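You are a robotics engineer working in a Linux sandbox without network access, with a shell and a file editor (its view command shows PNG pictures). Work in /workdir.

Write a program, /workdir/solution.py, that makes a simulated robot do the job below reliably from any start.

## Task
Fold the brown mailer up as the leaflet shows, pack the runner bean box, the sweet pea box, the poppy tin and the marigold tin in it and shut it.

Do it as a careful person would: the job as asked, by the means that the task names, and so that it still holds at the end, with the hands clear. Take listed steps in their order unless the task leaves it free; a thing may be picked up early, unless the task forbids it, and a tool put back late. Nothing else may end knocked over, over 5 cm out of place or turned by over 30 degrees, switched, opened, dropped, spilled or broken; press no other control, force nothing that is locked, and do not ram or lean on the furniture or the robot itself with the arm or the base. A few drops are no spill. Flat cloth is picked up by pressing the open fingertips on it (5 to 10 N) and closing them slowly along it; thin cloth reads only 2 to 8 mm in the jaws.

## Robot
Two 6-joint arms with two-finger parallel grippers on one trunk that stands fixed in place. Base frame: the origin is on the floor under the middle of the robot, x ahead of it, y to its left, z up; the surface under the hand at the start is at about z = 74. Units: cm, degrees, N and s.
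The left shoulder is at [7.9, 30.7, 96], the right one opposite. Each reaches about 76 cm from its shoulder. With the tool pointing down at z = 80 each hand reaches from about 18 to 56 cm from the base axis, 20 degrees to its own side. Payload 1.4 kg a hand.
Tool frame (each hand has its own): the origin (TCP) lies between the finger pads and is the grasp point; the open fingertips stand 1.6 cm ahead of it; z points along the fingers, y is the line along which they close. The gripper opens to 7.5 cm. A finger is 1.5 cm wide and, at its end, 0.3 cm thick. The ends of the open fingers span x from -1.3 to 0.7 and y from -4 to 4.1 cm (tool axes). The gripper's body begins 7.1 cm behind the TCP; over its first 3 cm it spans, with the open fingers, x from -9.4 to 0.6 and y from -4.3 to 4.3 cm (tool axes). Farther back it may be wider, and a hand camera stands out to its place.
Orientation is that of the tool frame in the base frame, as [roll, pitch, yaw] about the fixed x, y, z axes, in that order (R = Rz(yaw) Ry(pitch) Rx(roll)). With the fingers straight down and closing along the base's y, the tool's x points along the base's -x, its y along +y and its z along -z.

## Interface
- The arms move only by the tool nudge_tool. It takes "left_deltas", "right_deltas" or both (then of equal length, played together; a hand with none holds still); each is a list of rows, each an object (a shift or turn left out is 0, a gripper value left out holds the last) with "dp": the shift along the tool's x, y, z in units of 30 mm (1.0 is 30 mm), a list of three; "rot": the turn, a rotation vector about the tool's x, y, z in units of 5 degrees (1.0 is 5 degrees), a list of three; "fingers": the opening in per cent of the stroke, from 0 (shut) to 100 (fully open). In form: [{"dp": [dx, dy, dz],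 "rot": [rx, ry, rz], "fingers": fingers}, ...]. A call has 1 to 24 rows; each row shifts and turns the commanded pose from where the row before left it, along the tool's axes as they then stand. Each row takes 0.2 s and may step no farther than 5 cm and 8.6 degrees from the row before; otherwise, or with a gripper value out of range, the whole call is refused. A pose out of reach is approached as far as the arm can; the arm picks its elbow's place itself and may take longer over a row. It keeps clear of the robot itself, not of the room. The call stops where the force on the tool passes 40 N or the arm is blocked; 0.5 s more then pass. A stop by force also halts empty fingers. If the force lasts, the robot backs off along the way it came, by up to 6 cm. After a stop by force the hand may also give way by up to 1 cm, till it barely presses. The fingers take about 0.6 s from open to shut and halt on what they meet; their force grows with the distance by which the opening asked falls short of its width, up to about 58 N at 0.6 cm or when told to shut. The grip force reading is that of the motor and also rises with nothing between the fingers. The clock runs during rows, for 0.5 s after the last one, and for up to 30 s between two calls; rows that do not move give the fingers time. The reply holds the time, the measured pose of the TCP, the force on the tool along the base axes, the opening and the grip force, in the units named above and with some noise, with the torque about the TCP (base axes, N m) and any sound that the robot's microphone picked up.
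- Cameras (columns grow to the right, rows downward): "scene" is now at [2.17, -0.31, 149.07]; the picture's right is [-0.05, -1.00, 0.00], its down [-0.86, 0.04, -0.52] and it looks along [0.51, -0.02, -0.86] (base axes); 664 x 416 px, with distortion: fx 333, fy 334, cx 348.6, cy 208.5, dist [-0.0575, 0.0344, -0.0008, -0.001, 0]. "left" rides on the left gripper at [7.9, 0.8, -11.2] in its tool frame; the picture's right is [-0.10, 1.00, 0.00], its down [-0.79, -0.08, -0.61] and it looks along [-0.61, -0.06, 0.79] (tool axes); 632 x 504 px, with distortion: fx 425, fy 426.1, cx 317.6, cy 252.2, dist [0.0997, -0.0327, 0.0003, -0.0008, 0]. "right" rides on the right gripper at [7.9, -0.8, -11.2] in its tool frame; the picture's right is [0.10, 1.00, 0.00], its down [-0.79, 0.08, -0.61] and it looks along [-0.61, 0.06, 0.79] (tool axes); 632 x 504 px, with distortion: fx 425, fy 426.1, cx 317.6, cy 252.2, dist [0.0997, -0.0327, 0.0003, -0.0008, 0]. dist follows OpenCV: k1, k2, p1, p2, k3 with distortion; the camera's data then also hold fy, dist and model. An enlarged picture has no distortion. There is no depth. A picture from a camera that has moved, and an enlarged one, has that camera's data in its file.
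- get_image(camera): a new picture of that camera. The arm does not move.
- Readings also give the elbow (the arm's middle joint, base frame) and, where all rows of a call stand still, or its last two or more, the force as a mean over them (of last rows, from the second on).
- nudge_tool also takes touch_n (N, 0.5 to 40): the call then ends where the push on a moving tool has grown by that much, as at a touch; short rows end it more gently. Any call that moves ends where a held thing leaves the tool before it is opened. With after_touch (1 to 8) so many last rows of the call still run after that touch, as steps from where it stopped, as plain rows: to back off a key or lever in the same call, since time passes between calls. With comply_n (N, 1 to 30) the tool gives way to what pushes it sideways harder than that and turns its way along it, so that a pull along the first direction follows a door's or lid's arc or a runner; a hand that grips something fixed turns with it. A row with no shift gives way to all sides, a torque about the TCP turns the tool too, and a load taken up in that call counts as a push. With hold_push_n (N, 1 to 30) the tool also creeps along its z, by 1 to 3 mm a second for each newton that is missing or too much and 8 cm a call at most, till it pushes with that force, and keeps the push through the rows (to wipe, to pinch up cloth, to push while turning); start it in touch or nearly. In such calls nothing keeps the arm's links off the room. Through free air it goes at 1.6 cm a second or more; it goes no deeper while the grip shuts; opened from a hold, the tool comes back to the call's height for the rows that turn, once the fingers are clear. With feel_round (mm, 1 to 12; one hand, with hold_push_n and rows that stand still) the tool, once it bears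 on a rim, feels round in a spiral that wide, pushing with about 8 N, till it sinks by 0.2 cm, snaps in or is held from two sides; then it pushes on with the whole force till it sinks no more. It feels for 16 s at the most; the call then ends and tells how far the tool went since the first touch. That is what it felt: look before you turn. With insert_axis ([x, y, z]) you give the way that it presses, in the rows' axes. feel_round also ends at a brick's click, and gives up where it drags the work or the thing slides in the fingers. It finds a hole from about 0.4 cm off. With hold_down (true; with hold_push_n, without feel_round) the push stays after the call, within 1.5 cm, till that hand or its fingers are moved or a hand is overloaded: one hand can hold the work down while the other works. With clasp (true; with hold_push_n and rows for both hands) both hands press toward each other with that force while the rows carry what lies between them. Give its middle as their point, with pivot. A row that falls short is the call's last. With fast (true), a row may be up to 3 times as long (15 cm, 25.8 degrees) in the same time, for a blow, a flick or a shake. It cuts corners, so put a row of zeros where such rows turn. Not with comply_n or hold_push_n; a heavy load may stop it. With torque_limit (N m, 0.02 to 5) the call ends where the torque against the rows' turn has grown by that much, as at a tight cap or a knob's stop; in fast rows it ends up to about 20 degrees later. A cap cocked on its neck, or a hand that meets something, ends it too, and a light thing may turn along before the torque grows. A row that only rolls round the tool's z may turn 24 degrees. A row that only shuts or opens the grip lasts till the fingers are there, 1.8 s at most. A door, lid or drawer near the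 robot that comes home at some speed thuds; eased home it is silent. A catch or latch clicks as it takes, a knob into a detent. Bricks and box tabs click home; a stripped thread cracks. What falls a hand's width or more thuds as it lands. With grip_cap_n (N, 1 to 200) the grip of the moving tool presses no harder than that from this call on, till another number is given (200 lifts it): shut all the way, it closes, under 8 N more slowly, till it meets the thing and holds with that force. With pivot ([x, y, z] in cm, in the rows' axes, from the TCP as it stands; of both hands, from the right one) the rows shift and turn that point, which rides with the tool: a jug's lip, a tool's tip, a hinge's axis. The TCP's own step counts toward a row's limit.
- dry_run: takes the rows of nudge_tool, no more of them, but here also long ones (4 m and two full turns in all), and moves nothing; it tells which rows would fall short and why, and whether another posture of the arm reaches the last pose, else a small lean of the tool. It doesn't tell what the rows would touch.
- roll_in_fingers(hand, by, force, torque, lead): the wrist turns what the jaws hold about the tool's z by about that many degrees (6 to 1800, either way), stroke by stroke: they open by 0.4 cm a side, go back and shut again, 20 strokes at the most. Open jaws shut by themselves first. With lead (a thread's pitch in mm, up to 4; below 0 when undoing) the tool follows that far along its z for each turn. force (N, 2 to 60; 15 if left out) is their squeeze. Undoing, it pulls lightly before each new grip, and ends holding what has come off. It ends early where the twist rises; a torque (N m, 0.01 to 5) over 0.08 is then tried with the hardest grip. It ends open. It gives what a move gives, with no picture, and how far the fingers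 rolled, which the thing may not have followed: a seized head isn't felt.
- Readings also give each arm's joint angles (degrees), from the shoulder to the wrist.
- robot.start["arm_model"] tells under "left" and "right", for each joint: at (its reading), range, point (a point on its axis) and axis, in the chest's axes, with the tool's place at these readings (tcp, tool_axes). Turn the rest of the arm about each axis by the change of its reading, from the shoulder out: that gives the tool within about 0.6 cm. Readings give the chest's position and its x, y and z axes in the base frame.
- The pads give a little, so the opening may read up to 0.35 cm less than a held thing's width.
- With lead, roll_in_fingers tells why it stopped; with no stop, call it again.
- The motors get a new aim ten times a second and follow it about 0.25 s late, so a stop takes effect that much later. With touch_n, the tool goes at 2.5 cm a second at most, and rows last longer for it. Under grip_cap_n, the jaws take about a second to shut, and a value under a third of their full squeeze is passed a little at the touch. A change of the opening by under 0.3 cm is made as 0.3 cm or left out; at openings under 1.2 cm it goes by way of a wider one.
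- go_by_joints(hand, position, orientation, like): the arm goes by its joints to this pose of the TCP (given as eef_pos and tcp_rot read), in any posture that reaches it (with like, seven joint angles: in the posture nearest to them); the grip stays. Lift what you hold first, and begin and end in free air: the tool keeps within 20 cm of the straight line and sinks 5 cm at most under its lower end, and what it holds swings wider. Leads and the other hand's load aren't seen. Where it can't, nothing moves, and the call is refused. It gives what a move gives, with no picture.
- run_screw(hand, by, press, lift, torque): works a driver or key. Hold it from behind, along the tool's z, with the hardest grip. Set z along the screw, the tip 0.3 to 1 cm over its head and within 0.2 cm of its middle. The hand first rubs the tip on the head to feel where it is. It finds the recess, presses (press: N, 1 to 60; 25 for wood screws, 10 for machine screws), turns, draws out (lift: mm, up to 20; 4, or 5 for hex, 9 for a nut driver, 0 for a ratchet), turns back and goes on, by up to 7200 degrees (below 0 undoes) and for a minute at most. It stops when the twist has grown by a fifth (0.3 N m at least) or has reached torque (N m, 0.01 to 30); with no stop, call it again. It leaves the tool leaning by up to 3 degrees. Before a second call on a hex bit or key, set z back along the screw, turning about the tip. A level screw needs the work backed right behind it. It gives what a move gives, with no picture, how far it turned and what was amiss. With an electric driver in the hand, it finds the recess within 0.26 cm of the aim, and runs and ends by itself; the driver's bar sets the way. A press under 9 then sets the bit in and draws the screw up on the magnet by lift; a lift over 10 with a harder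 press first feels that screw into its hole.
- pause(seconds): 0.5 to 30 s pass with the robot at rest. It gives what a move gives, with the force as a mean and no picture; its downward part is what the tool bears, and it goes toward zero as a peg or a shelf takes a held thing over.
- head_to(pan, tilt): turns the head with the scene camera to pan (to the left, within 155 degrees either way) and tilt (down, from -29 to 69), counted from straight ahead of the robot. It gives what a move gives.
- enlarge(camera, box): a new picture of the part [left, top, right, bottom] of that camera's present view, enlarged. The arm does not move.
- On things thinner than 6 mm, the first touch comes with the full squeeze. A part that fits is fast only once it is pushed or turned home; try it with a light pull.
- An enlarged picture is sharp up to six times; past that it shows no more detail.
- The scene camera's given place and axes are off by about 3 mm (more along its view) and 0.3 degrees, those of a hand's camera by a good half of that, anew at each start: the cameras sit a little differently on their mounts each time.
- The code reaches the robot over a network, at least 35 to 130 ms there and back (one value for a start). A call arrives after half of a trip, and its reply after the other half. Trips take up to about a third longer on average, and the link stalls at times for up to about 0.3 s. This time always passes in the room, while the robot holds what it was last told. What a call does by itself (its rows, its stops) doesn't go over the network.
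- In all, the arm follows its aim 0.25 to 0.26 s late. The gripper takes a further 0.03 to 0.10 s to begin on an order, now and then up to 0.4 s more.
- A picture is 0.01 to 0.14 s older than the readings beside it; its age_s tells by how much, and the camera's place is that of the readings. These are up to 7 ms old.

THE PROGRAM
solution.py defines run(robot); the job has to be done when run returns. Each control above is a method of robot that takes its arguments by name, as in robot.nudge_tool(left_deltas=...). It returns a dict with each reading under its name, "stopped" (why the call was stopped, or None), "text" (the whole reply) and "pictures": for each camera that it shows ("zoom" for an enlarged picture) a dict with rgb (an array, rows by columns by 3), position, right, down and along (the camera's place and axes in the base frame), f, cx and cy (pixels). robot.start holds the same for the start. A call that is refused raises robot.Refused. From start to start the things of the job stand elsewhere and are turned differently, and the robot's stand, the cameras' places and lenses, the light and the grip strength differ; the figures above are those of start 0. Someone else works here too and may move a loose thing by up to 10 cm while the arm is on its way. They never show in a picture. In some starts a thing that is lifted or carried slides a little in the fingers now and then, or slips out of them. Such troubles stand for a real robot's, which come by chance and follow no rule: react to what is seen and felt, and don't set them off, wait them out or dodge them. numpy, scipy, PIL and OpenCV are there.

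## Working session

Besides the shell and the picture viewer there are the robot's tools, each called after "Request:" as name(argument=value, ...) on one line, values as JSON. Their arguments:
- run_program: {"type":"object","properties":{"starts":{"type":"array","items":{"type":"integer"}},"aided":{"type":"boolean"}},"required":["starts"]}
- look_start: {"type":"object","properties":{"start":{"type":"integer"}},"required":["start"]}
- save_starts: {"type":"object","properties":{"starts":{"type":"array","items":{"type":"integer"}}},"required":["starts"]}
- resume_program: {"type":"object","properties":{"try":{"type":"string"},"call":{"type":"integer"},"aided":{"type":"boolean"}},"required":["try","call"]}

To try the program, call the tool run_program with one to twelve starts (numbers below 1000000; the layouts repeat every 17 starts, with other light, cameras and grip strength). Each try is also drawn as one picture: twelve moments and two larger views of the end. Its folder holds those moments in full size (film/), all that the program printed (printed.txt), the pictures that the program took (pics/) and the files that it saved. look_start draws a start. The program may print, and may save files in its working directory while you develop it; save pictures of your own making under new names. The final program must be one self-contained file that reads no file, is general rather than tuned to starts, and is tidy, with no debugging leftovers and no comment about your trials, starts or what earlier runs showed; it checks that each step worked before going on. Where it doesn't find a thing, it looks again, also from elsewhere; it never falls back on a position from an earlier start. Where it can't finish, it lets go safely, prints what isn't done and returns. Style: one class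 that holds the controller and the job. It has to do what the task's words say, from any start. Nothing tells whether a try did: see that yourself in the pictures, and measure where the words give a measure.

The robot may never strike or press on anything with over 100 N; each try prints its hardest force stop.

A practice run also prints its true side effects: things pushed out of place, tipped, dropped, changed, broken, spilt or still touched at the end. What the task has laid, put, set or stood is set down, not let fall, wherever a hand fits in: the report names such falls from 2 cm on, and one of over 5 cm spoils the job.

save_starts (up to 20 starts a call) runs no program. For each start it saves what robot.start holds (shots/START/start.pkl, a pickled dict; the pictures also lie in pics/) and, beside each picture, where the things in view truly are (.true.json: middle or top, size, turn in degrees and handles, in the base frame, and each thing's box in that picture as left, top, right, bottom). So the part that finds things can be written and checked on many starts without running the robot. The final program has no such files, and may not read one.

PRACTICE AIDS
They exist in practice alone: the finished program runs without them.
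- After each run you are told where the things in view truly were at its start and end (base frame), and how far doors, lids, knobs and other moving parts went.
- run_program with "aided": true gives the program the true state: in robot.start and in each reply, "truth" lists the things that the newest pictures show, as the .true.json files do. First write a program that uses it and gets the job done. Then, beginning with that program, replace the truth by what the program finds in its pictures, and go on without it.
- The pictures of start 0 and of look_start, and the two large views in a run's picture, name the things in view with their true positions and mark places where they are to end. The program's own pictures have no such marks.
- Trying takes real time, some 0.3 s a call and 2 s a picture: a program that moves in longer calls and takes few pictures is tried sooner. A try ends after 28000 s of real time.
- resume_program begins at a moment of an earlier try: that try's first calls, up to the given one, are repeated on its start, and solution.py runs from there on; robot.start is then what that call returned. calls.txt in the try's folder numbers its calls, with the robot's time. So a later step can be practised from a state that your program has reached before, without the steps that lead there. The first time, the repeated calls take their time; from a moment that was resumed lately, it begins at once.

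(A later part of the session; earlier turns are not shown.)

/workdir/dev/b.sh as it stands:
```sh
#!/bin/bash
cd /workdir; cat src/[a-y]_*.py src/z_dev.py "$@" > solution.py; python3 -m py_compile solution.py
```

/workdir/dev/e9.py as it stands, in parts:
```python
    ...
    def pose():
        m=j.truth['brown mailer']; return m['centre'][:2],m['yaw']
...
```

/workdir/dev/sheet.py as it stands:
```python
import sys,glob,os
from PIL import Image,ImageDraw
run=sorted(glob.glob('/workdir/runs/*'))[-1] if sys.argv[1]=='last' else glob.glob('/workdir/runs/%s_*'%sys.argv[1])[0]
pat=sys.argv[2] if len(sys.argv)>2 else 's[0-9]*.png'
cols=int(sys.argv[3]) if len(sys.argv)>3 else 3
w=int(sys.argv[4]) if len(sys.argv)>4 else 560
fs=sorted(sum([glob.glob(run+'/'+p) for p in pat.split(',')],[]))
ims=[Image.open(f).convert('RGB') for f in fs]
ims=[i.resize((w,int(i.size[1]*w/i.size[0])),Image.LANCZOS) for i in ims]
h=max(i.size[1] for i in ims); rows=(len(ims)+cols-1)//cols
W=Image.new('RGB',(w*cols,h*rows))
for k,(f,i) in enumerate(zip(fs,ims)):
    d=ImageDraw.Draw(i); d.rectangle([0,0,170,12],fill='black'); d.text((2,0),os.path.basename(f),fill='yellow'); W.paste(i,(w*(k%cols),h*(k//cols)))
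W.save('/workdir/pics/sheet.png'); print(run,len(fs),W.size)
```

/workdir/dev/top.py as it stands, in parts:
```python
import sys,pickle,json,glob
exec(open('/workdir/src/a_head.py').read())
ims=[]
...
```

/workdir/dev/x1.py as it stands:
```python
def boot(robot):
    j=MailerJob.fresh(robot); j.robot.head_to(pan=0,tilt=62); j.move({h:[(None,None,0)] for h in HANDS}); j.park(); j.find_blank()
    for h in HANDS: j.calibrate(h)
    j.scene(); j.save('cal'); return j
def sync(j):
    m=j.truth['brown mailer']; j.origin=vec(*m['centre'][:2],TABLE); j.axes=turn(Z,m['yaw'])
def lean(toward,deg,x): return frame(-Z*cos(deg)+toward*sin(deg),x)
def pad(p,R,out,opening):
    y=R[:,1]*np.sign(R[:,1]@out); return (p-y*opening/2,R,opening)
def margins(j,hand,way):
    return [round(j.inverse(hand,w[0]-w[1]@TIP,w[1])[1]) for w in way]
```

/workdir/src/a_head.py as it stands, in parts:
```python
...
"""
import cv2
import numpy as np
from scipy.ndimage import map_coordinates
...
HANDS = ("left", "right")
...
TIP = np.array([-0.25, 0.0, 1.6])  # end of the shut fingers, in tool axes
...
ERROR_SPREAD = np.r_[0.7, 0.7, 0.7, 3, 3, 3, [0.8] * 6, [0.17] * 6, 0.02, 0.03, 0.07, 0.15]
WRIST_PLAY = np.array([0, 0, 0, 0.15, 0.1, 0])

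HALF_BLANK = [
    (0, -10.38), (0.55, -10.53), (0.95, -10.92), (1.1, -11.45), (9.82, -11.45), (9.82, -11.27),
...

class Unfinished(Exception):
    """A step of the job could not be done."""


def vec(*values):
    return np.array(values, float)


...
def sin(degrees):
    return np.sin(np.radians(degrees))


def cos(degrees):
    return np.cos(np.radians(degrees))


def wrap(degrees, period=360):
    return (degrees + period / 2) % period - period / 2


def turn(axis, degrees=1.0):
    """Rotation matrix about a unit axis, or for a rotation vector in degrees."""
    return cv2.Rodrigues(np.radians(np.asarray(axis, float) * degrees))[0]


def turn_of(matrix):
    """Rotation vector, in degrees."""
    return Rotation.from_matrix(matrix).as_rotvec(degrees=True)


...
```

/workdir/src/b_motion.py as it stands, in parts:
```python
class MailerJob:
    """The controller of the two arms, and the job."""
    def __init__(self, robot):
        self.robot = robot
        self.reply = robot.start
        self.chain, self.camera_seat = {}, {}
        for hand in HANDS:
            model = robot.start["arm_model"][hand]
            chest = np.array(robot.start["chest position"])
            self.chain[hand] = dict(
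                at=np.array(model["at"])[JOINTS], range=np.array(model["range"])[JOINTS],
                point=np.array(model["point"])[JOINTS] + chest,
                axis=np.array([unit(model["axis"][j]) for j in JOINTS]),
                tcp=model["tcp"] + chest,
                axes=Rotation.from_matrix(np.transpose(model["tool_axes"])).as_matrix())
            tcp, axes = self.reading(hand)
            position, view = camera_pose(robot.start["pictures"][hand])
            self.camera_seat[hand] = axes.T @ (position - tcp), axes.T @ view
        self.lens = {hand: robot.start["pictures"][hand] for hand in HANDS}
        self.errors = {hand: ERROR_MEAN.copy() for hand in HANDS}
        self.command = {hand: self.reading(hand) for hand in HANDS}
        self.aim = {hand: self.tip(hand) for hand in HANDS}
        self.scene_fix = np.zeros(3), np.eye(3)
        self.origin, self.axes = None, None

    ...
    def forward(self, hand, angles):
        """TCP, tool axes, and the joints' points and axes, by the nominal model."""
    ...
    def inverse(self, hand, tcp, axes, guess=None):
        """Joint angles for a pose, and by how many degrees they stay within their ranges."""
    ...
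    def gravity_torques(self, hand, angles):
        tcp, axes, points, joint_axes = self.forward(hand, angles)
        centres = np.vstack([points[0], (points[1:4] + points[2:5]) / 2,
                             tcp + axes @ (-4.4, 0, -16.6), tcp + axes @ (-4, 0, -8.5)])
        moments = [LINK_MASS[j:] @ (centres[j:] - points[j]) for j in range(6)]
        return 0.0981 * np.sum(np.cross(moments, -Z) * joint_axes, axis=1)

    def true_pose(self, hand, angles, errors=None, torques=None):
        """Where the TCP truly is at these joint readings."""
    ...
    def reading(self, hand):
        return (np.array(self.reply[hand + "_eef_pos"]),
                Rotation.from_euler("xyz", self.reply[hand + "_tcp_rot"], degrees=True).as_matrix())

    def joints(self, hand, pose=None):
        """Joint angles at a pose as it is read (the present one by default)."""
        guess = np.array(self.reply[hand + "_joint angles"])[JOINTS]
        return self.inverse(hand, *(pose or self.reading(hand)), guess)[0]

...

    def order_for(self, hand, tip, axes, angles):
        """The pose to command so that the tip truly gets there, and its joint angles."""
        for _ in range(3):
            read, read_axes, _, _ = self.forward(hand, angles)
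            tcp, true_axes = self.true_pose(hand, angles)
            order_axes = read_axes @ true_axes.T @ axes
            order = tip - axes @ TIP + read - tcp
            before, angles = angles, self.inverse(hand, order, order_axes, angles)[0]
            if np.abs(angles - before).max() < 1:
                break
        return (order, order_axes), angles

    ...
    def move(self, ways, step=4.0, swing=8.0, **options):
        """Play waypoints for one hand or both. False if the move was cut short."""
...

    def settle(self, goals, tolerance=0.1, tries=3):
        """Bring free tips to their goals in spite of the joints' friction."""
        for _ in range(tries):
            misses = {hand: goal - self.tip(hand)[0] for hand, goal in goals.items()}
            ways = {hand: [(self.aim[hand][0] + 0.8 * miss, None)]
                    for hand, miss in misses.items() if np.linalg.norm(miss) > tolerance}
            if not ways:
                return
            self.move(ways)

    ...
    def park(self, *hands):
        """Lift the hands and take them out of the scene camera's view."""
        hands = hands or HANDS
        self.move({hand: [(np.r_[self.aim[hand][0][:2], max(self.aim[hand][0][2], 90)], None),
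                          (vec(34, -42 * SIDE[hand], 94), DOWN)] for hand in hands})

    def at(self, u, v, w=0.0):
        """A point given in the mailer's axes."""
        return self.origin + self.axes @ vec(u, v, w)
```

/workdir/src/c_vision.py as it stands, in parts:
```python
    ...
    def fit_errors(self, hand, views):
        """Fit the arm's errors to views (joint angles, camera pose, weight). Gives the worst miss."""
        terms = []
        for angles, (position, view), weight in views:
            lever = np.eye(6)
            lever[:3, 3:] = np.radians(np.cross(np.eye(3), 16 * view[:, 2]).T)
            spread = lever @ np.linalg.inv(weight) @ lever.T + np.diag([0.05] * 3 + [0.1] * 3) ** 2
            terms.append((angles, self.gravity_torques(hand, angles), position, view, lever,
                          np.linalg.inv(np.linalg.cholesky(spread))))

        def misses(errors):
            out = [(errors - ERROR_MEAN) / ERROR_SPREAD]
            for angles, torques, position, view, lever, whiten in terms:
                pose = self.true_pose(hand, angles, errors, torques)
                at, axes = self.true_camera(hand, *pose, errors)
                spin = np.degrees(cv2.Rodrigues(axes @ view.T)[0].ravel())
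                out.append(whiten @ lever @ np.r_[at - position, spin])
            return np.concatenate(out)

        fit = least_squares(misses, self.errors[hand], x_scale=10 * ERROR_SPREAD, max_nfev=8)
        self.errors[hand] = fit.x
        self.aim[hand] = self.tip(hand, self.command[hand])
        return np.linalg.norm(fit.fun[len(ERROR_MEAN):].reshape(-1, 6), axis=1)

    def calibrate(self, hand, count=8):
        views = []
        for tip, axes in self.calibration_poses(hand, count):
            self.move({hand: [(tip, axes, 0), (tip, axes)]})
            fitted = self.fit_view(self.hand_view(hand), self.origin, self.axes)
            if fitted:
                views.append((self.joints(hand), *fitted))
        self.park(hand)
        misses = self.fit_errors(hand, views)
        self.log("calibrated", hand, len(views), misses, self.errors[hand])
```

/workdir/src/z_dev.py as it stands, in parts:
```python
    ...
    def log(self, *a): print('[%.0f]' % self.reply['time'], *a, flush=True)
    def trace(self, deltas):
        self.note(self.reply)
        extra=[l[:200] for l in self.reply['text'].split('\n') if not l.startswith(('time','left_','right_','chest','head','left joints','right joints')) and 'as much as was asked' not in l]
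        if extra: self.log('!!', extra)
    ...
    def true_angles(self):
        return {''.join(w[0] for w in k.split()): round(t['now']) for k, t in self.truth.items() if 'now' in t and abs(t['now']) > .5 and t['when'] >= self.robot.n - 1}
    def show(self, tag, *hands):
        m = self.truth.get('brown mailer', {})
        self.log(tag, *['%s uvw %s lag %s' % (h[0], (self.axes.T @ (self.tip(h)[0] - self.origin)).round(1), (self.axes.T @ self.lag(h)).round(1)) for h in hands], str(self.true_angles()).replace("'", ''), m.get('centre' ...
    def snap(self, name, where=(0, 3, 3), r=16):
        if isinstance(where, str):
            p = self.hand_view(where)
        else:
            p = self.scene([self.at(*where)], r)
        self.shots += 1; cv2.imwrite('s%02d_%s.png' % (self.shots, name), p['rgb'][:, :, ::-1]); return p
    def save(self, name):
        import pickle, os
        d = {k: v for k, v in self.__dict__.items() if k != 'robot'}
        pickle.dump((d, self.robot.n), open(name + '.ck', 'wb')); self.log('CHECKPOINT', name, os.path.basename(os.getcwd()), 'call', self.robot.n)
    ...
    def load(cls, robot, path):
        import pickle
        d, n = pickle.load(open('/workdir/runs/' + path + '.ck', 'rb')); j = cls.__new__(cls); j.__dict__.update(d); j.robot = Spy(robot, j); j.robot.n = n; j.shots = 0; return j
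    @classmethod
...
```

Request:
run_program(starts=[3], aided=true)

```text
start 3: the program ran to its end; ended at 77 s after 58 calls; force stops 0; side effects: none; picture: runs/018_start3/film.png
truly, at the start (base frame, cm): brown mailer middle [42.8, -4.8, 74.1], turned 15.0 degrees; runner bean box middle [44.5, 31.6, 75.0], turned -125.0 degrees; brown mailer inside top [42.7, -4.4, 74.3], turned 15.0 degrees; sweet pea box middle [24.1, 35.1, 74.9], turned -125.0 degrees; poppy tin middle [36.2, -25.3, 74.8], turned 72.0 degrees; marigold tin middle [29.0, -36.9, 74.8], turned 46.0 degrees; brown mailer left lid wing middle [27.8, 8.9, 74.1], turned to 0.0 degrees (shut 90.0, open 0.0); brown mailer lid middle [38.5, 11.6, 74.1], turned to -0.0 degrees (shut 90.0, open 0.0); brown mailer tuck flap middle [36.5, 19.4, 74.1], turned to -0.0 degrees (shut 90.0, open 0.0); brown mailer left front ear middle [33.1, -16.0, 74.1], turned to -0.0 degrees (shut 90.0, open 0.0); brown mailer left wall top middle [27.1, -8.9, 74.1], turned to 0.0 degrees (shut 90.0, open 0.0); brown mailer left outer wall middle [30.2, -8.1, 74.1], turned to -0.0 degrees (shut 90.0, open 0.0); brown mailer left inner wall middle [24.0, -9.7, 74.1], turned to 0.0 degrees (shut 90.0, open 0.0); brown mailer left back ear middle [28.8, 0.2, 74.1], turned to 0.0 degrees (shut 90.0, open 0.0); brown mailer back wall middle [40.6, 3.5, 74.1], turned to -0.0 degrees (shut 90.0, open 0.0); brown mailer right lid wing middle [49.2, 14.5, 74.1], turned to 0.0 degrees (shut 90.0, open 0.0)
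truly, at the end (base frame, cm): brown mailer middle [43.0, -5.3, 74.1], turned 14.0 degrees; runner bean box middle [44.5, 31.6, 75.0], turned -125.0 degrees; brown mailer inside top [42.9, -4.9, 74.3], turned 14.0 degrees; sweet pea box middle [24.1, 35.1, 74.9], turned -125.0 degrees; poppy tin middle [36.2, -25.3, 74.8], turned 72.0 degrees; marigold tin middle [29.0, -36.9, 74.8], turned 46.0 degrees; brown mailer tuck flap middle [36.8, 18.9, 74.2], turned to 0.0 degrees (shut 90.0, open 0.0); brown mailer left front ear middle [33.3, -16.5, 74.2], turned to 0.7 degrees (shut 90.0, open 0.0); brown mailer front wall middle [45.2, -13.6, 74.2], turned to 0.0 degrees (shut 90.0, open 0.0); brown mailer lid middle [38.8, 11.1, 74.2], turned to 0.1 degrees (shut 90.0, open 0.0); brown mailer right lid wing middle [49.5, 14.0, 74.2], turned to 0.0 degrees (shut 90.0, open 0.0); brown mailer left inner wall middle [24.2, -10.1, 74.2], turned to -0.0 degrees (shut 90.0, open 0.0); brown mailer left wall top middle [27.3, -9.3, 74.2], turned to -0.0 degrees (shut 90.0, open 0.0); brown mailer left outer wall middle [30.5, -8.5, 74.2], turned to 0.3 degrees (shut 90.0, open 0.0); brown mailer left lid wing middle [28.1, 8.4, 74.2], turned to 0.0 degrees (shut 90.0, open 0.0); brown mailer right front ear middle [57.0, -10.4, 74.2], turned to 1.4 degrees (shut 90.0, open 0.0)
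truly, parts that move: brown mailer left lid wing turns from 90 (shut) to 0 (open) degrees: 0 at the start, 0 to 0 on the way, 0 at the end; brown mailer lid turns from 90 (shut) to 0 (open) degrees: -0 at the start, -0 to 0.1 on the way, 0.1 at the end; brown mailer tuck flap turns from 90 (shut) to 0 (open) degrees: -0 at the start, -0 to -0 on the way, 0 at the end; brown mailer left front ear turns from 90 (shut) to 0 (open) degrees: -0 at the start, -0 to 0.7 on the way, 0.7 at the end; brown mailer left wall top turns from 90 (shut) to 0 (open) degrees: 0 at the start, 0 to 0 on the way, -0 at the end; brown mailer left outer wall turns from 90 (shut) to 0 (open) degrees: -0 at the start, -0 to 1.7 on the way, 0.3 at the end; brown mailer left inner wall turns from 90 (shut) to 0 (open) degrees: 0 at the start, 0 to 0 on the way, -0 at the end; brown mailer left back ear turns from 90 (shut) to 0 (open) degrees: 0 at the start, 0 to 0.1 on the way, 0.1 at the end
[31] calibrated left 8 [3.24 1.32 2.48 1.16 0.62 1.77 1.16 1.86] [ 0.1   0.04  0.26  1.33  1.29 -1.98  0.68 -0.21  0.05 -0.3  -0.73 -0.13  0.21 -0.05  0.13 -0.03  0.06  0.02  0.04  0.04  0.27  0.36]
[53] calibrated right 8 [1.53 1.25 1.45 1.18 1.47 2.46 2.72 0.98] [-0.09 -0.4  -0.1  -4.37 -0.76  2.4  -1.87 -0.26 -0.07 -0.34 -0.6  -0.12  0.03 -0.1   0.03 -0.09 -0.05  0.03  0.04  0.01  0.19  0.4 ]
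[53] CHECKPOINT cal 018_start3 call 40
[58] hold l uvw [-3.6  3.5  0.4] lag [ 0.4 -0.8  2.4] {} [43.1, -5.4, 74.1] 15.0 
[58] CHECKPOINT held 018_start3 call 42
[62] push r uvw [-4.  -8.1  0.2] lag [ 0.  -2.4  0.3] {fw: 2} [43.1, -5.4, 74.1] 15.0 
[63] 35 r uvw [-4.  -8.   1.4] lag [ 0. -3. -1.] {bw: 3, fw: 5} [43.1, -5.4, 74.5] 15.0 3
[64] 60 r uvw [-4.  -7.7  2.8] lag [ 0.  -3.9 -0.8] {low: 1, bw: 7, fw: 9} [43.1, -5.4, 74.8] 15.0 7
[65] 90 r uvw [-4.  -7.4  3.6] lag [ 0.  -5.5 -0.4] {low: 2, bw: 9, fw: 12} [43.1, -5.3, 75.1] 15.0 9
[66] 110 r uvw [-4.2 -2.8  4.2] lag [-0.2  0.1 -0.2] {lfe: 1} [43.0, -5.3, 74.2] 14.0 
[67] 130 r uvw [-3.9 -2.   4. ] lag [ 0.1 -0.3  0.3] {lfe: 1} [43.0, -5.3, 74.1] 14.0 
[68] 150 r uvw [-4.  -1.   2.8] lag [ 0.  -0.2  0.2] {lfe: 1} [43.0, -5.3, 74.1] 14.0 
[69] 165 r uvw [-3.9 -0.6  1.9] lag [ 0.1 -0.2  0.2] {lfe: 1} [43.0, -5.3, 74.1] 14.0 
[70] 175 r uvw [-3.9 -0.5  1.4] lag [ 0.1 -0.2  0.3] {lfe: 1} [43.0, -5.3, 74.1] 14.0 
[72] off r uvw [-4.1 -5.8  9.9] lag [-0.1  0.1 -0.4] {lfe: 1} [43.0, -5.3, 74.1] 14.0 
[77] end {lfe: 1, rfe: 1} [43.0, -5.3, 74.1] 14.0 
[77] CHECKPOINT front 018_start3 call 58
```

```bash
cd /workdir; cat > dev/e11.py <<'E'
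def run(robot):
    import pickle
    j=MailerJob.load(robot,'018_start3/cal'); D=[]
    def rec(h):
        j.reply=j.robot.pause(seconds=.6)
        q=j.joints(h); qc=j.joints(h,j.command[h]); tcp,axes,pts,ax=j.forward(h,q)
        J=np.vstack([np.cross(ax,(tcp-pts)/100).T,ax.T])
        F=np.r_[j.reply.get(h+'_mean force',j.reply[h+'_ft_force']),j.reply[h+'_moment']]
        D.append((J.T@F,np.radians(qc-q),j.gravity_torques(h,q)))
    for h,p,R in (('right',vec(46,-32,74),lean(Y,25,-X)),('left',vec(33,34,74),lean(X,20,-Y))):
        j.move({h:[(p+8*Z,R,0),(p+Z,R)]}); rec(h)
        for d in ((0,0,-2),(0,0,-4),(2,0,-4),(-2,0,-4),(0,2,-4),(0,-2,-4),(0,0,-4)):
            j.move({h:[(p+d,R)]},step=1); rec(h)
        for ax in (X,Y,Z):
            j.move({h:[(p-4*Z,turn(ax,8)@R)]},step=1); rec(h)
        j.move({h:[(p+8*Z,R,0)]})
    T,E,G=map(np.array,zip(*D))
    for k in range(6):
        A=np.c_[E[:,k],np.ones(len(E))]; c=np.linalg.lstsq(A,T[:,k],rcond=None)[0]; print(k,c,np.std(A@c-T[:,k]),np.std(T[:,k]))
E
dev/b.sh dev/x1.py dev/e11.py
```

```text
(no output)
```

Request:
resume_program(try="018_start3", call=40)

```text
start 3: the program ran to its end; ended at 111 s after 46 calls; force stops 10, the hardest at 70 N; side effects: none; picture: runs/019_start3/film.png
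truly, at the start (base frame, cm): brown mailer middle [42.8, -4.8, 74.1], turned 15.0 degrees; runner bean box middle [44.5, 31.6, 75.0], turned -125.0 degrees; brown mailer inside top [42.7, -4.4, 74.3], turned 15.0 degrees; sweet pea box middle [24.1, 35.1, 74.9], turned -125.0 degrees; poppy tin middle [36.2, -25.3, 74.8], turned 72.0 degrees; marigold tin middle [29.0, -36.9, 74.8], turned 46.0 degrees; brown mailer left lid wing middle [27.8, 8.9, 74.1], turned to 0.0 degrees (shut 90.0, open 0.0); brown mailer lid middle [38.5, 11.6, 74.1], turned to -0.0 degrees (shut 90.0, open 0.0); brown mailer tuck flap middle [36.5, 19.4, 74.1], turned to -0.0 degrees (shut 90.0, open 0.0); brown mailer left front ear middle [33.1, -16.0, 74.1], turned to -0.0 degrees (shut 90.0, open 0.0); brown mailer left wall top middle [27.1, -8.9, 74.1], turned to 0.0 degrees (shut 90.0, open 0.0); brown mailer left outer wall middle [30.2, -8.1, 74.1], turned to -0.0 degrees (shut 90.0, open 0.0); brown mailer left inner wall middle [24.0, -9.7, 74.1], turned to 0.0 degrees (shut 90.0, open 0.0); brown mailer left back ear middle [28.8, 0.2, 74.1], turned to 0.0 degrees (shut 90.0, open 0.0); brown mailer back wall middle [40.6, 3.5, 74.1], turned to -0.0 degrees (shut 90.0, open 0.0); brown mailer right lid wing middle [49.2, 14.5, 74.1], turned to 0.0 degrees (shut 90.0, open 0.0)
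truly, at the end (base frame, cm): brown mailer middle [42.8, -4.8, 74.1], turned 15.0 degrees; runner bean box middle [44.5, 31.6, 75.0], turned -125.0 degrees; brown mailer inside top [42.7, -4.4, 74.3], turned 15.0 degrees; sweet pea box middle [24.1, 35.1, 74.9], turned -125.0 degrees; poppy tin middle [36.2, -25.3, 74.8], turned 72.0 degrees; marigold tin middle [29.0, -36.9, 74.8], turned 46.0 degrees; brown mailer tuck flap middle [36.5, 19.4, 74.1], turned to -0.0 degrees (shut 90.0, open 0.0); brown mailer front wall middle [45.0, -13.0, 74.1], turned to 0.0 degrees (shut 90.0, open 0.0); brown mailer left front ear middle [33.1, -16.0, 74.1], turned to -0.0 degrees (shut 90.0, open 0.0); brown mailer lid middle [38.5, 11.6, 74.1], turned to -0.0 degrees (shut 90.0, open 0.0); brown mailer right lid wing middle [49.2, 14.5, 74.1], turned to 0.0 degrees (shut 90.0, open 0.0); brown mailer right front ear middle [56.8, -9.8, 74.1], turned to -0.0 degrees (shut 90.0, open 0.0); brown mailer left lid wing middle [27.8, 8.9, 74.1], turned to 0.0 degrees (shut 90.0, open 0.0); brown mailer left outer wall middle [30.2, -8.1, 74.1], turned to -0.0 degrees (shut 90.0, open 0.0); brown mailer left wall top middle [27.1, -8.9, 74.1], turned to 0.0 degrees (shut 90.0, open 0.0); brown mailer back wall middle [40.6, 3.5, 74.1], turned to -0.0 degrees (shut 90.0, open 0.0)
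truly, parts that move: brown mailer left lid wing turns from 90 (shut) to 0 (open) degrees: 0 at the start, 0 to 0 on the way, 0 at the end; brown mailer lid turns from 90 (shut) to 0 (open) degrees: -0 at the start, -0 to -0 on the way, -0 at the end; brown mailer tuck flap turns from 90 (shut) to 0 (open) degrees: -0 at the start, -0 to -0 on the way, -0 at the end; brown mailer left front ear turns from 90 (shut) to 0 (open) degrees: -0 at the start, -0 to -0 on the way, -0 at the end; brown mailer left wall top turns from 90 (shut) to 0 (open) degrees: 0 at the start, 0 to 0 on the way, 0 at the end; brown mailer left outer wall turns from 90 (shut) to 0 (open) degrees: -0 at the start, -0 to -0 on the way, -0 at the end; brown mailer left inner wall turns from 90 (shut) to 0 (open) degrees: 0 at the start, 0 to 0 on the way, 0 at the end; brown mailer left back ear turns from 90 (shut) to 0 (open) degrees: 0 at the start, 0 to 0 on the way, 0 at the end
 so far: 1, the hardest at 40 N', 'stopped in row 3 (left hand): the force on the tool passed its limit at 40 N (the readings are from after the stop); the commanded pose is now the measured one']
[89] !! ['stops so far: 2, the hardest at 49 N', 'stopped in row 4 (left hand): the force on the tool passed its limit at 49 N (the readings are from after the stop); the commanded pose is now the measured one']
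[92] !! ['stops so far: 3, the hardest at 56 N', 'stopped in row 3 (left hand): the force on the tool passed its limit at 56 N (the readings are from after the stop); the commanded pose is now the measured one']
[94] !! ['stops so far: 4, the hardest at 57 N', 'stopped in row 4 (left hand): the force on the tool passed its limit at 57 N (the readings are from after the stop); the commanded pose is now the measured one']
[96] !! ['stops so far: 5, the hardest at 57 N', 'stopped in row 4 (left hand): the force on the tool passed its limit at 48 N (the readings are from after the stop); the commanded pose is now the measured one']
[99] !! ['stops so far: 6, the hardest at 58 N', 'stopped in row 3 (left hand): the force on the tool passed its limit at 58 N (the readings are from after the stop); the commanded pose is now the measured one']
[101] !! ['stops so far: 7, the hardest at 58 N', 'stopped in row 4 (left hand): the force on the tool passed its limit at 52 N (the readings are from after the stop); the commanded pose is now the measured one']
[104] !! ['stops so far: 8, the hardest at 70 N', 'stopped in row 3 (left hand): the force on the tool passed its limit at 70 N (the readings are from after the stop); the commanded pose is now the measured one']
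[106] !! ['stops so far: 9, the hardest at 70 N', 'stopped in row 4 (left hand): the force on the tool passed its limit at 47 N (the readings are from after the stop); the commanded pose is now the measured one']
[108] !! ['stops so far: 10, the hardest at 70 N', 'stopped in row 3 (left hand): the force on the tool passed its limit at 49 N (the readings are from after the stop); the commanded pose is now the measured one']
[111] !! ['stops so far: 10, the hardest at 70 N']
0 [-62.73  -0.24] 0.20795504156591338 0.8194657169556735
1 [-69.55  -0.35] 0.6161076951287694 2.3224871036285366
2 [-63.11  -0.04] 0.46059454235398756 0.9977171219637717
3 [-11.93   0.04] 0.2489859216745865 0.6764338643602121
4 [-7.19 -0.11] 0.12976971906981824 0.20541289496923584
5 [-6.46  0.02] 0.027717410623034518 0.06312294500786304
```

```bash
cd /workdir; python3 - <<'E'
import re
s=open('src/b_motion.py').read()
a=s.index('    def order_for'); b=s.index('    def settle')
s=s[:a]+'''    def jacobian(self, hand, angles):
        """How the tip moves with the joints, in m per radian."""
        tcp, axes, points, joint_axes = self.forward(hand, angles)
        return np.cross(joint_axes, tcp + axes @ TIP - points).T / 100

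    def order_for(self, hand, tip, axes, push, angles):
        """The pose to command so that the tip truly gets there and pushes with that force."""
        for _ in range(3):
            read, read_axes, _, _ = self.forward(hand, angles)
            tcp, true_axes = self.true_pose(hand, angles)
            order = tip - axes @ TIP + read - tcp, read_axes @ true_axes.T @ axes
            before, angles = angles, self.inverse(hand, *order, angles)[0]
            if np.abs(angles - before).max() < 1:
                break
        if push.any():
            give = np.degrees(push @ self.jacobian(hand, angles) / STIFFNESS)
            order = self.forward(hand, angles + give)[:2]
        return order, angles

    # ----- Motion -----

    def rows_through(self, ways, step, swing):
        """Cut the hands' waypoints into rows that they play together."""
        rows = {hand: [] for hand in ways}
        last = {hand: self.aim[hand] for hand in ways}
        for k in range(max(len(way) for way in ways.values())):
            legs, count = {}, 1
            for hand, way in ways.items():
                start, goal = last[hand], Waypoint(*way[min(k, len(way) - 1)])
                last[hand] = goal = goal._replace(
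                    tip=start.tip if goal.tip is None else np.array(goal.tip, float),
                    axes=start.axes if goal.axes is None else goal.axes)
                spin = turn_of(start.axes.T @ goal.axes)
                legs[hand] = start, goal, spin
                count = max(count, int(np.linalg.norm(goal.tip - start.tip) / step + 0.999),
                            int(np.linalg.norm(goal.push - start.push) / 3 + 0.999),
                            int(np.linalg.norm(spin) / swing + 0.999))
            for hand, (start, goal, spin) in legs.items():
                for part in np.arange(1, count + 1) / count:
                    opening = goal.opening
                    if opening is not None and start.opening is not None:
                        opening = start.opening + part * (opening - start.opening)
                    rows[hand].append(Waypoint(
                        start.tip + part * (goal.tip - start.tip), start.axes @ turn(spin, part),
                        opening, start.push + part * (goal.push - start.push)))
        return rows

    def move(self, ways, step=4.0, swing=8.0, **options):
        """Play waypoints for one hand or both. False if the move was cut short."""
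        rows = self.rows_through(ways, step, swing)
        total = len(next(iter(rows.values())))
        for first in range(0, total, 24):
            deltas = {hand + "_deltas": self.deltas(hand, rows[hand][first:first + 24])
                      for hand in rows}
            self.reply = self.robot.nudge_tool(**deltas, **options)
            self.trace(deltas)
            short = [hand for hand in rows
                     if self.reply["stopped"] or f"{hand} hand out of reach" in self.reply["text"]]
            for hand in short:
                self.command[hand] = self.reading(hand)
                self.aim[hand] = Waypoint(*self.tip(hand))
            if short:
                return False
        return True

    def deltas(self, hand, rows):
        """The rows as steps from the commanded pose."""
        angles, steps = self.joints(hand, self.command[hand]), []
        for row in rows:
            (last, last_axes), aim = self.command[hand], self.aim[hand]
            shift, spin = np.zeros(3), np.zeros(3)
            if not all(np.allclose(row[k], aim[k]) for k in (0, 1, 3)):
                (order, axes), angles = self.order_for(hand, row.tip, row.axes, row.push, angles)
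                shift, spin = last_axes.T @ (order - last), turn_of(last_axes.T @ axes)
                shift *= min(1, 4.9 / max(np.linalg.norm(shift), 1e-9))
                spin *= min(1, 8.5 / max(np.linalg.norm(spin), 1e-9))
            steps.append({"dp": (shift / 3).tolist(), "rot": (spin / 5).tolist()})
            if row.opening is not None:
                steps[-1]["fingers"] = float(np.clip(row.opening / 7.5 * 100, 0, 100))
            self.command[hand] = last + last_axes @ shift, last_axes @ turn(spin)
            self.aim[hand] = row if row.opening is not None else row._replace(opening=aim.opening)
        return steps

'''+s[b:]
s=s.replace('self.aim = {hand: self.tip(hand) for hand in HANDS}','self.aim = {hand: Waypoint(*self.tip(hand)) for hand in HANDS}')
open('src/b_motion.py','w').write(s)
s=open('src/c_vision.py').read()
s=s.replace('self.aim[hand] = self.tip(hand, self.command[hand])','self.aim[hand] = Waypoint(*self.tip(hand, self.command[hand]))')
s=s.replace('''self.log("calibrated", hand, len(views), misses, self.errors[hand])''','''self.log("calibrated", hand, len(views), misses.max().round(1))''')
open('src/c_vision.py','w').write(s)
s=open('src/a_head.py').read()
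s=s.replace('import cv2\n','from collections import namedtuple\n\nimport cv2\n')
s=s.replace('WRIST_PLAY = np.array([0, 0, 0, 0.15, 0.1, 0])\n','WRIST_PLAY = np.array([0, 0, 0, 0.15, 0.1, 0])\nSTIFFNESS = np.array([70, 70, 70, 11, 9, 8])  # of the joints, N m per radian\n')
s=s.replace('\n\nclass Unfinished','\n# Where the fingertips are to be, how far open, and the force (N) that they are to exert.\nWaypoint = namedtuple("Waypoint", "tip axes opening push", defaults=(None, None, np.zeros(3)))\n\n\nclass Unfinished')
open('src/a_head.py','w').write(s)
s=open('src/z_dev.py').read()
s=s.replace("d = {k: v for k, v in self.__dict__.items() if k != 'robot'}","d = {k: v for k, v in self.__dict__.items() if k != 'robot'}; d['aim'] = {h: tuple(a) for h, a in self.aim.items()}")
s=s.replace("j.shots = 0; return j","j.shots = 0; j.aim = {h: Waypoint(*a) for h, a in j.aim.items()}; return j")
s=s.replace("'as much as was asked' not in l]","'as much as was asked' not in l and 'stops so far' not in l]").replace("l[:200]","l[:110]")
s=s.replace("m.get('centre'), m.get('yaw'), m.get('tilt') or '')","self.where())")
s=s.replace("    def snap(","""    def where(self):
        m = self.truth['brown mailer']; d = self.axes.T @ (m['centre'] - self.origin)
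        return 'box %.1f %.1f %.1f/%.0f%s' % (*d, wrap(m['yaw'] - turn_of(self.axes)[2]), ' tilt %s' % m['tilt'] if m['tilt'] else '')
    def snap(""")
open('src/z_dev.py','w').write(s)
E
cat > dev/e10.py <<'E'
def run(robot):
    j=MailerJob.load(robot,'018_start3/cal')
    U,V=j.axes[:,0],j.axes[:,1]
    def hold(h,u,v,R,N=9):
        j.move({h:[(j.at(u,v,3),R,0),(j.at(u,v,.9),R),(j.at(u,v,.9),R),(j.at(u,v,.4),R,0,-N*Z)]}); j.show('hold',h)
    R=lean(-V,35,-U)
    j.move({'left':[(j.at(-6,-1,10),R,0)]}); hold('left',-6,-1,R)
    R=lean(V,4,-U); H=j.at(3,-5.65,0)
    def P(a,r,o=7.5,R=R,dw=0,F=0,down=0):
        d=-V*cos(a)+Z*sin(a); return pad(H+r*d+dw*Z,R,-V,o)+(-F*d-down*Z,)
    j.move({'right':[P(0,7,dw=10),P(0,6.8,dw=1.5),P(0,6.6,down=1.5)]})
    j.move({'right':[P(0,5.8,F=5,down=1.5)]},step=1); j.show('push','right')
    for a,r,F in ((20,5.8,5),(40,5.8,5),(60,5,3),(90,4,0)):
        j.move({'right':[P(a,r,F=F)]},step=1.3); j.show(a,'right')
    j.snap('f90',(0,0,3),12)
    j.move({'right':[P(90,4,3)]})
    j.move({'left':[(j.at(-6,-1,.4),None),(j.at(-6,-1,2),None)]}); hold('left',-6,4,j.aim['left'].axes)
    R=lean(V,15,-U)
    for a in (110,130,150,165,175):
        j.move({'right':[P(a,3.9,3,R,.3)]},step=1.3); j.show(a,'right')
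    j.snap('f175',(0,0,3),12)
    j.move({'right':[P(130,4.5,3,R),P(100,7,3,R),P(80,10,3,R)]},step=2); j.show('off','right')
    j.move({'left':[(j.at(-6,4,.4),None),(j.at(-6,4.3,10),None)]}); j.park(); j.show('end'); j.snap('end'); j.save('front')
E
dev/b.sh dev/x1.py dev/e10.py
```

```text
(no output)
```

Request:
resume_program(try="018_start3", call=40, aided=true)

```text
start 3: the program ran to its end; ended at 81 s after 22 calls; force stops 0; side effects: none; picture: runs/020_start3/film.png
truly, at the start (base frame, cm): brown mailer middle [42.8, -4.8, 74.1], turned 15.0 degrees; runner bean box middle [44.5, 31.6, 75.0], turned -125.0 degrees; brown mailer inside top [42.7, -4.4, 74.3], turned 15.0 degrees; sweet pea box middle [24.1, 35.1, 74.9], turned -125.0 degrees; poppy tin middle [36.2, -25.3, 74.8], turned 72.0 degrees; marigold tin middle [29.0, -36.9, 74.8], turned 46.0 degrees; brown mailer left lid wing middle [27.8, 8.9, 74.1], turned to 0.0 degrees (shut 90.0, open 0.0); brown mailer lid middle [38.5, 11.6, 74.1], turned to -0.0 degrees (shut 90.0, open 0.0); brown mailer tuck flap middle [36.5, 19.4, 74.1], turned to -0.0 degrees (shut 90.0, open 0.0); brown mailer left front ear middle [33.1, -16.0, 74.1], turned to -0.0 degrees (shut 90.0, open 0.0); brown mailer left wall top middle [27.1, -8.9, 74.1], turned to 0.0 degrees (shut 90.0, open 0.0); brown mailer left outer wall middle [30.2, -8.1, 74.1], turned to -0.0 degrees (shut 90.0, open 0.0); brown mailer left inner wall middle [24.0, -9.7, 74.1], turned to 0.0 degrees (shut 90.0, open 0.0); brown mailer left back ear middle [28.8, 0.2, 74.1], turned to 0.0 degrees (shut 90.0, open 0.0); brown mailer back wall middle [40.6, 3.5, 74.1], turned to -0.0 degrees (shut 90.0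, open 0.0); brown mailer right lid wing middle [49.2, 14.5, 74.1], turned to 0.0 degrees (shut 90.0, open 0.0)
truly, at the end (base frame, cm): brown mailer middle [42.8, -4.7, 74.1], turned 16.0 degrees; runner bean box middle [44.5, 31.6, 75.0], turned -125.0 degrees; brown mailer inside top [42.7, -4.3, 74.3], turned 16.0 degrees; sweet pea box middle [24.1, 35.1, 74.9], turned -125.0 degrees; poppy tin middle [36.2, -25.3, 74.8], turned 72.0 degrees; marigold tin middle [29.0, -36.9, 74.8], turned 46.0 degrees; brown mailer front wall middle [45.1, -12.9, 74.2], turned to 0.7 degrees (shut 90.0, open 0.0); brown mailer left back ear middle [28.7, 0.0, 74.2], turned to 0.0 degrees (shut 90.0, open 0.0); brown mailer back wall middle [40.4, 3.5, 74.1], turned to -0.0 degrees (shut 90.0, open 0.0); brown mailer left outer wall middle [30.3, -8.3, 74.2], turned to 0.0 degrees (shut 90.0, open 0.0); brown mailer right front ear middle [56.8, -9.4, 74.2], turned to 0.0 degrees (shut 90.0, open 0.0); brown mailer left wall top middle [27.2, -9.1, 74.2], turned to -0.0 degrees (shut 90.0, open 0.0); brown mailer right outer wall middle [55.3, -1.1, 74.2], turned to 0.0 degrees (shut 90.0, open 0.0); brown mailer left lid wing middle [27.5, 8.7, 74.2], turned to 0.0 degrees (shut 90.0, open 0.0); brown mailer lid middle [38.1, 11.6, 74.1], turned to -0.0 degrees (shut 90.0, open 0.0); brown mailer left inner wall middle [24.1, -10.0, 74.2], turned to -0.0 degrees (shut 90.0, open 0.0)
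truly, parts that move: brown mailer left lid wing turns from 90 (shut) to 0 (open) degrees: 0 at the start, 0 to 0 on the way, 0 at the end; brown mailer lid turns from 90 (shut) to 0 (open) degrees: -0 at the start, -0 to -0 on the way, -0 at the end; brown mailer tuck flap turns from 90 (shut) to 0 (open) degrees: -0 at the start, -0 to -0 on the way, -0 at the end; brown mailer left front ear turns from 90 (shut) to 0 (open) degrees: -0 at the start, -0 to -0 on the way, 0 at the end; brown mailer left wall top turns from 90 (shut) to 0 (open) degrees: 0 at the start, 0 to 0 on the way, -0 at the end; brown mailer left outer wall turns from 90 (shut) to 0 (open) degrees: -0 at the start, -0 to -0 on the way, 0 at the end; brown mailer left inner wall turns from 90 (shut) to 0 (open) degrees: 0 at the start, 0 to 0 on the way, -0 at the end; brown mailer left back ear turns from 90 (shut) to 0 (open) degrees: 0 at the start, 0 to 0 on the way, 0 at the end
[58] hold l uvw [-6.1 -0.5  0.3] lag [-0.1  0.5 -0.1] {} box 0.1 -0.0 0.1/0
[62] push r uvw [ 3.  -7.3  0.4] lag [-0.   0.4  0.2] {} box 0.1 0.1 0.1/0
[64] 20 r uvw [ 2.9 -7.2  0.8] lag [-0.1  0.2 -1.5] {fw: 3} box -0.0 0.1 0.1/0
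[65] 40 r uvw [ 2.9 -4.3  3. ] lag [-0.1  2.  -1. ] {fw: 1} box 0.0 0.2 0.1/1
[66] 60 r uvw [ 2.8 -4.4  3.8] lag [-0.2  0.1 -0.8] {fw: 1} box 0.0 0.2 0.1/1
[67] !! ['right hand out of reach, approached as far as the arm can: row 2 (row 2: the arm would meet the other arm; sho']
[67] 90 r uvw [ 3.  -4.4  4.1] lag [0. 0. 0.] {fw: 1} box 0.0 0.2 0.1/1
[72] hold l uvw [-6.2  4.5  0.3] lag [-0.2  0.5 -0.1] {fw: 1} box 0.1 0.1 0.1/1
[73] 110 r uvw [ 2.2 -1.   3.7] lag [-0.8  1.8 -0.6] {fw: 1} box 0.1 0.1 0.1/1
[74] 130 r uvw [3.  0.1 4.1] lag [-0.   1.8  0.5] {fw: 1} box 0.1 0.1 0.1/1
[75] 150 r uvw [2.9 1.  2.9] lag [-0.1  1.9  0.3] {fw: 1} box 0.1 0.1 0.1/1
[76] 165 r uvw [3.  1.5 2.2] lag [-0.   2.   0.5] {fw: 1} box 0.1 0.1 0.1/1
[76] 175 r uvw [3.  1.7 1.5] lag [-0.   2.   0.5] {fw: 1} box 0.1 0.1 0.1/1
[79] off r uvw [ 3.  -4.   9.7] lag [ 0.   2.  -0.5] {fw: 1} box 0.1 0.1 0.1/1
[81] !! ['right hand out of reach, approached as far as the arm can: row 1 (row 1: joint 4 at its end (1 is at the shoul']
[81] end {fw: 1} box 0.1 0.1 0.1/1
[81] CHECKPOINT front 020_start3 call 62
```

```bash
cd /workdir; cat > dev/e10.py <<'E'
def run(robot):
    j=MailerJob.load(robot,'018_start3/cal')
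    U,V=j.axes[:,0],j.axes[:,1]
    def hold(h,u,v,R,N=16):
        j.move({h:[(j.at(u,v,3),R,0),(j.at(u,v,.9),R),(j.at(u,v,.9),R),(j.at(u,v,.4),R,0,-N*Z)]}); j.show('hold',h)
    R=lean(-V,40,-U)
    j.move({'left':[(j.at(-6,0,10),R,0)]}); hold('left',-6,0,R)
    j.save('held')
    for N,tilt,quick in ((10,4,0),(10,4,1),(14,4,1),(10,8,1),(14,8,1)):
        sync(j);U,V=j.axes[:,0],j.axes[:,1]
        R=lean(V,tilt,-U); H=j.at(3,-5.65,0)
        def P(a,r,o=7.5,R=R,dw=0,F=0,down=0):
            d=-V*cos(a)+Z*sin(a); return pad(H+r*d+dw*Z,R,-V,o)+(-F*d-down*Z,)
        j.move({'right':[P(0,7,dw=6),P(0,6.8,dw=1.5),P(0,6.6,down=3)]})
        j.move({'right':[P(0,5.8,F=N,down=4)]},step=1); j.show((N,tilt),'right')
        way=[P(15,5.8,F=N,down=-3),P(30,5.8,F=N,down=-3),P(45,5.8,F=N*.8,down=-2)]
        for w in ([way] if quick else [[w] for w in way]):
            j.move({'right':w},step=2); j.show('  ','right')
        if j.true_angles().get('fw',0)>25: break
        j.move({'right':[P(40,7),P(0,7,dw=6)]}); j.show('  off')
    j.snap('f',(0,0,3),12)
E
dev/b.sh dev/x1.py dev/e10.py
```

```text
(no output)
```

Request:
resume_program(try="018_start3", call=40, aided=true)

```text
start 3: the program ran to its end; ended at 93 s after 25 calls; force stops 3, the hardest at 40 N; side effects: seed mailer front is still touched; picture: runs/021_start3/film.png
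truly, at the start (base frame, cm): brown mailer middle [42.8, -4.8, 74.1], turned 15.0 degrees; runner bean box middle [44.5, 31.6, 75.0], turned -125.0 degrees; brown mailer inside top [42.7, -4.4, 74.3], turned 15.0 degrees; sweet pea box middle [24.1, 35.1, 74.9], turned -125.0 degrees; poppy tin middle [36.2, -25.3, 74.8], turned 72.0 degrees; marigold tin middle [29.0, -36.9, 74.8], turned 46.0 degrees; brown mailer left lid wing middle [27.8, 8.9, 74.1], turned to 0.0 degrees (shut 90.0, open 0.0); brown mailer lid middle [38.5, 11.6, 74.1], turned to -0.0 degrees (shut 90.0, open 0.0); brown mailer tuck flap middle [36.5, 19.4, 74.1], turned to -0.0 degrees (shut 90.0, open 0.0); brown mailer left front ear middle [33.1, -16.0, 74.1], turned to -0.0 degrees (shut 90.0, open 0.0); brown mailer left wall top middle [27.1, -8.9, 74.1], turned to 0.0 degrees (shut 90.0, open 0.0); brown mailer left outer wall middle [30.2, -8.1, 74.1], turned to -0.0 degrees (shut 90.0, open 0.0); brown mailer left inner wall middle [24.0, -9.7, 74.1], turned to 0.0 degrees (shut 90.0, open 0.0); brown mailer left back ear middle [28.8, 0.2, 74.1], turned to 0.0 degrees (shut 90.0, open 0.0); brown mailer back wall middle [40.6, 3.5, 74.1], turned to -0.0 degrees (shut 90.0, open 0.0); brown mailer right lid wing middle [49.2, 14.5, 74.1], turned to 0.0 degrees (shut 90.0, open 0.0)
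truly, at the end (base frame, cm): brown mailer middle [40.7, 1.6, 74.2], turned 19.0 degrees; runner bean box middle [44.5, 31.7, 75.0], turned -125.0 degrees; brown mailer inside top [40.6, 2.0, 74.3], turned 19.0 degrees; sweet pea box middle [24.1, 35.1, 74.9], turned -125.0 degrees; poppy tin middle [36.2, -25.3, 74.8], turned 72.0 degrees; brown mailer front wall middle [43.5, -6.5, 74.2], turned to 0.0 degrees (shut 90.0, open 0.0); brown mailer left front ear middle [31.8, -10.3, 74.2], turned to 0.0 degrees (shut 90.0, open 0.0); brown mailer left outer wall middle [28.4, -2.6, 74.2], turned to 0.0 degrees (shut 90.0, open 0.0); brown mailer right front ear middle [55.0, -2.5, 74.2], turned to 0.0 degrees (shut 90.0, open 0.0); brown mailer left wall top middle [25.3, -3.6, 74.2], turned to 0.0 degrees (shut 90.0, open 0.0); brown mailer right outer wall middle [53.1, 5.8, 74.2], turned to 0.0 degrees (shut 90.0, open 0.0); brown mailer back wall middle [38.0, 9.7, 74.2], turned to -0.0 degrees (shut 90.0, open 0.0); brown mailer left back ear middle [26.5, 5.7, 74.2], turned to 0.0 degrees (shut 90.0, open 0.0); brown mailer left inner wall middle [22.3, -4.6, 74.2], turned to 0.0 degrees (shut 90.0, open 0.0); brown mailer right wall top middle [56.1, 6.8, 74.2], turned to 0.0 degrees (shut 90.0, open 0.0); brown mailer right inner wall middle [59.1, 7.8, 74.2], turned to 0.0 degrees (shut 90.0, open 0.0)
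truly, parts that move: brown mailer left lid wing turns from 90 (shut) to 0 (open) degrees: 0 at the start, 0 to 0 on the way, 0 at the end; brown mailer lid turns from 90 (shut) to 0 (open) degrees: -0 at the start, -0 to -0 on the way, -0 at the end; brown mailer tuck flap turns from 90 (shut) to 0 (open) degrees: -0 at the start, -0 to -0 on the way, -0 at the end; brown mailer left front ear turns from 90 (shut) to 0 (open) degrees: -0 at the start, -0 to -0 on the way, 0 at the end; brown mailer left wall top turns from 90 (shut) to 0 (open) degrees: 0 at the start, 0 to 0 on the way, 0 at the end; brown mailer left outer wall turns from 90 (shut) to 0 (open) degrees: -0 at the start, -0 to -0 on the way, 0 at the end; brown mailer left inner wall turns from 90 (shut) to 0 (open) degrees: 0 at the start, 0 to 0 on the way, 0 at the end; brown mailer left back ear turns from 90 (shut) to 0 (open) degrees: 0 at the start, 0 to 0 on the way, 0 at the end
[59] hold l uvw [-6.5  0.8 -0.1] lag [-0.5  0.8 -0.5] {} box 0.1 -0.0 0.1/0
[59] CHECKPOINT held 021_start3 call 42
[62] !! ['stopped in row 13 (right hand): the force on the tool passed its limit at 40 N (the readings are from after th']
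[64] (10, 4) r uvw [ 2.8 -3.5  0.8] lag [-0.2  4.2  0.6] {} box -0.3 3.9 0.2/1
[65]    r uvw [ 2.5 -1.8  1.5] lag [-0.5  5.7 -0.2] {} box -0.4 5.7 0.2/1
[66]    r uvw [ 2.4 -1.9  2. ] lag [-0.6  5.1 -1.2] {} box -0.4 5.7 0.2/1
[67]    r uvw [ 2.7 -2.5  3. ] lag [-0.3  3.5 -1.3] {} box -0.4 5.7 0.2/1
[68]   off {} box -0.4 5.7 0.2/1
[70] !! ['stopped in row 5 (right hand): the force on the tool passed its limit at 40 N (the readings are from after the']
[72] (10, 4) r uvw [ 3.  -7.4  0.4] lag [-0.   0.3  0.1] {} box 0.1 0.1 0.1/0
[73]    r uvw [ 3.5 -7.4  1.2] lag [ 0.5 -1.3 -3.2] {} box 0.2 0.3 0.2/0
[75]   off {} box 0.2 0.3 0.2/0
[78] (14, 4) r uvw [ 2.4 -7.   0.5] lag [-0.6  0.7  0.2] {} box 0.0 0.0 0.2/0
[80]    r uvw [ 2.8 -6.7  0.5] lag [-0.2 -0.7 -3.8] {} box -0.2 0.6 0.2/2
[82]   off {} box -0.2 0.5 0.2/2
[83] !! ['stopped in row 4 (right hand): the force on the tool passed its limit at 40 N (the readings are from after the']
[85] (10, 8) r uvw [ 3.3 -7.3  0.8] lag [0.3 0.4 0.3] {} box 0.1 0.1 0.2/1
[86]    r uvw [ 3.6 -7.8  1.3] lag [ 0.6 -1.8 -3.3] {} box 0.1 0.1 0.2/1
[88]   off {} box 0.1 0.1 0.2/1
[91] (14, 8) r uvw [ 2.8 -7.   0.7] lag [-0.2  0.7  0.2] {} box 0.0 0.0 0.2/0
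[92] !! ['right hand out of reach, approached as far as the arm can: row 2 (row 2: the arm would meet the other arm; sho']
[92]    r uvw [ 3.1 -7.   0.9] lag [0. 0. 0.] {} box -0.0 0.2 0.2/0
[93] !! ['right hand out of reach, approached as far as the arm can: row 1 (row 1: the arm would meet the other arm; sho']
[93]   off {} box -0.0 0.2 0.2/0
```

```bash
cd /workdir; cat runs/021_start3/calls.txt | sed -n 41,48p | cut -c1-250; ls runs/021_start3/film; python3 dev/sheet.py last 'film/0[1-4]*.png' 2 700
```

```text
41 56.2 s nudge_tool
42 58.8 s nudge_tool
43 62.3 s nudge_tool
44 63.7 s nudge_tool
45 64.8 s nudge_tool
46 65.8 s nudge_tool
47 66.9 s nudge_tool
48 68.3 s nudge_tool
00_53s.png
01_53s.png
02_53s.png
03_59s.png
04_65s.png
05_70s.png
06_70s.png
07_76s.png
08_81s.png
09_88s.png
10_88s.png
11_93s.png
/workdir/runs/021_start3 4 (1400, 874)
```

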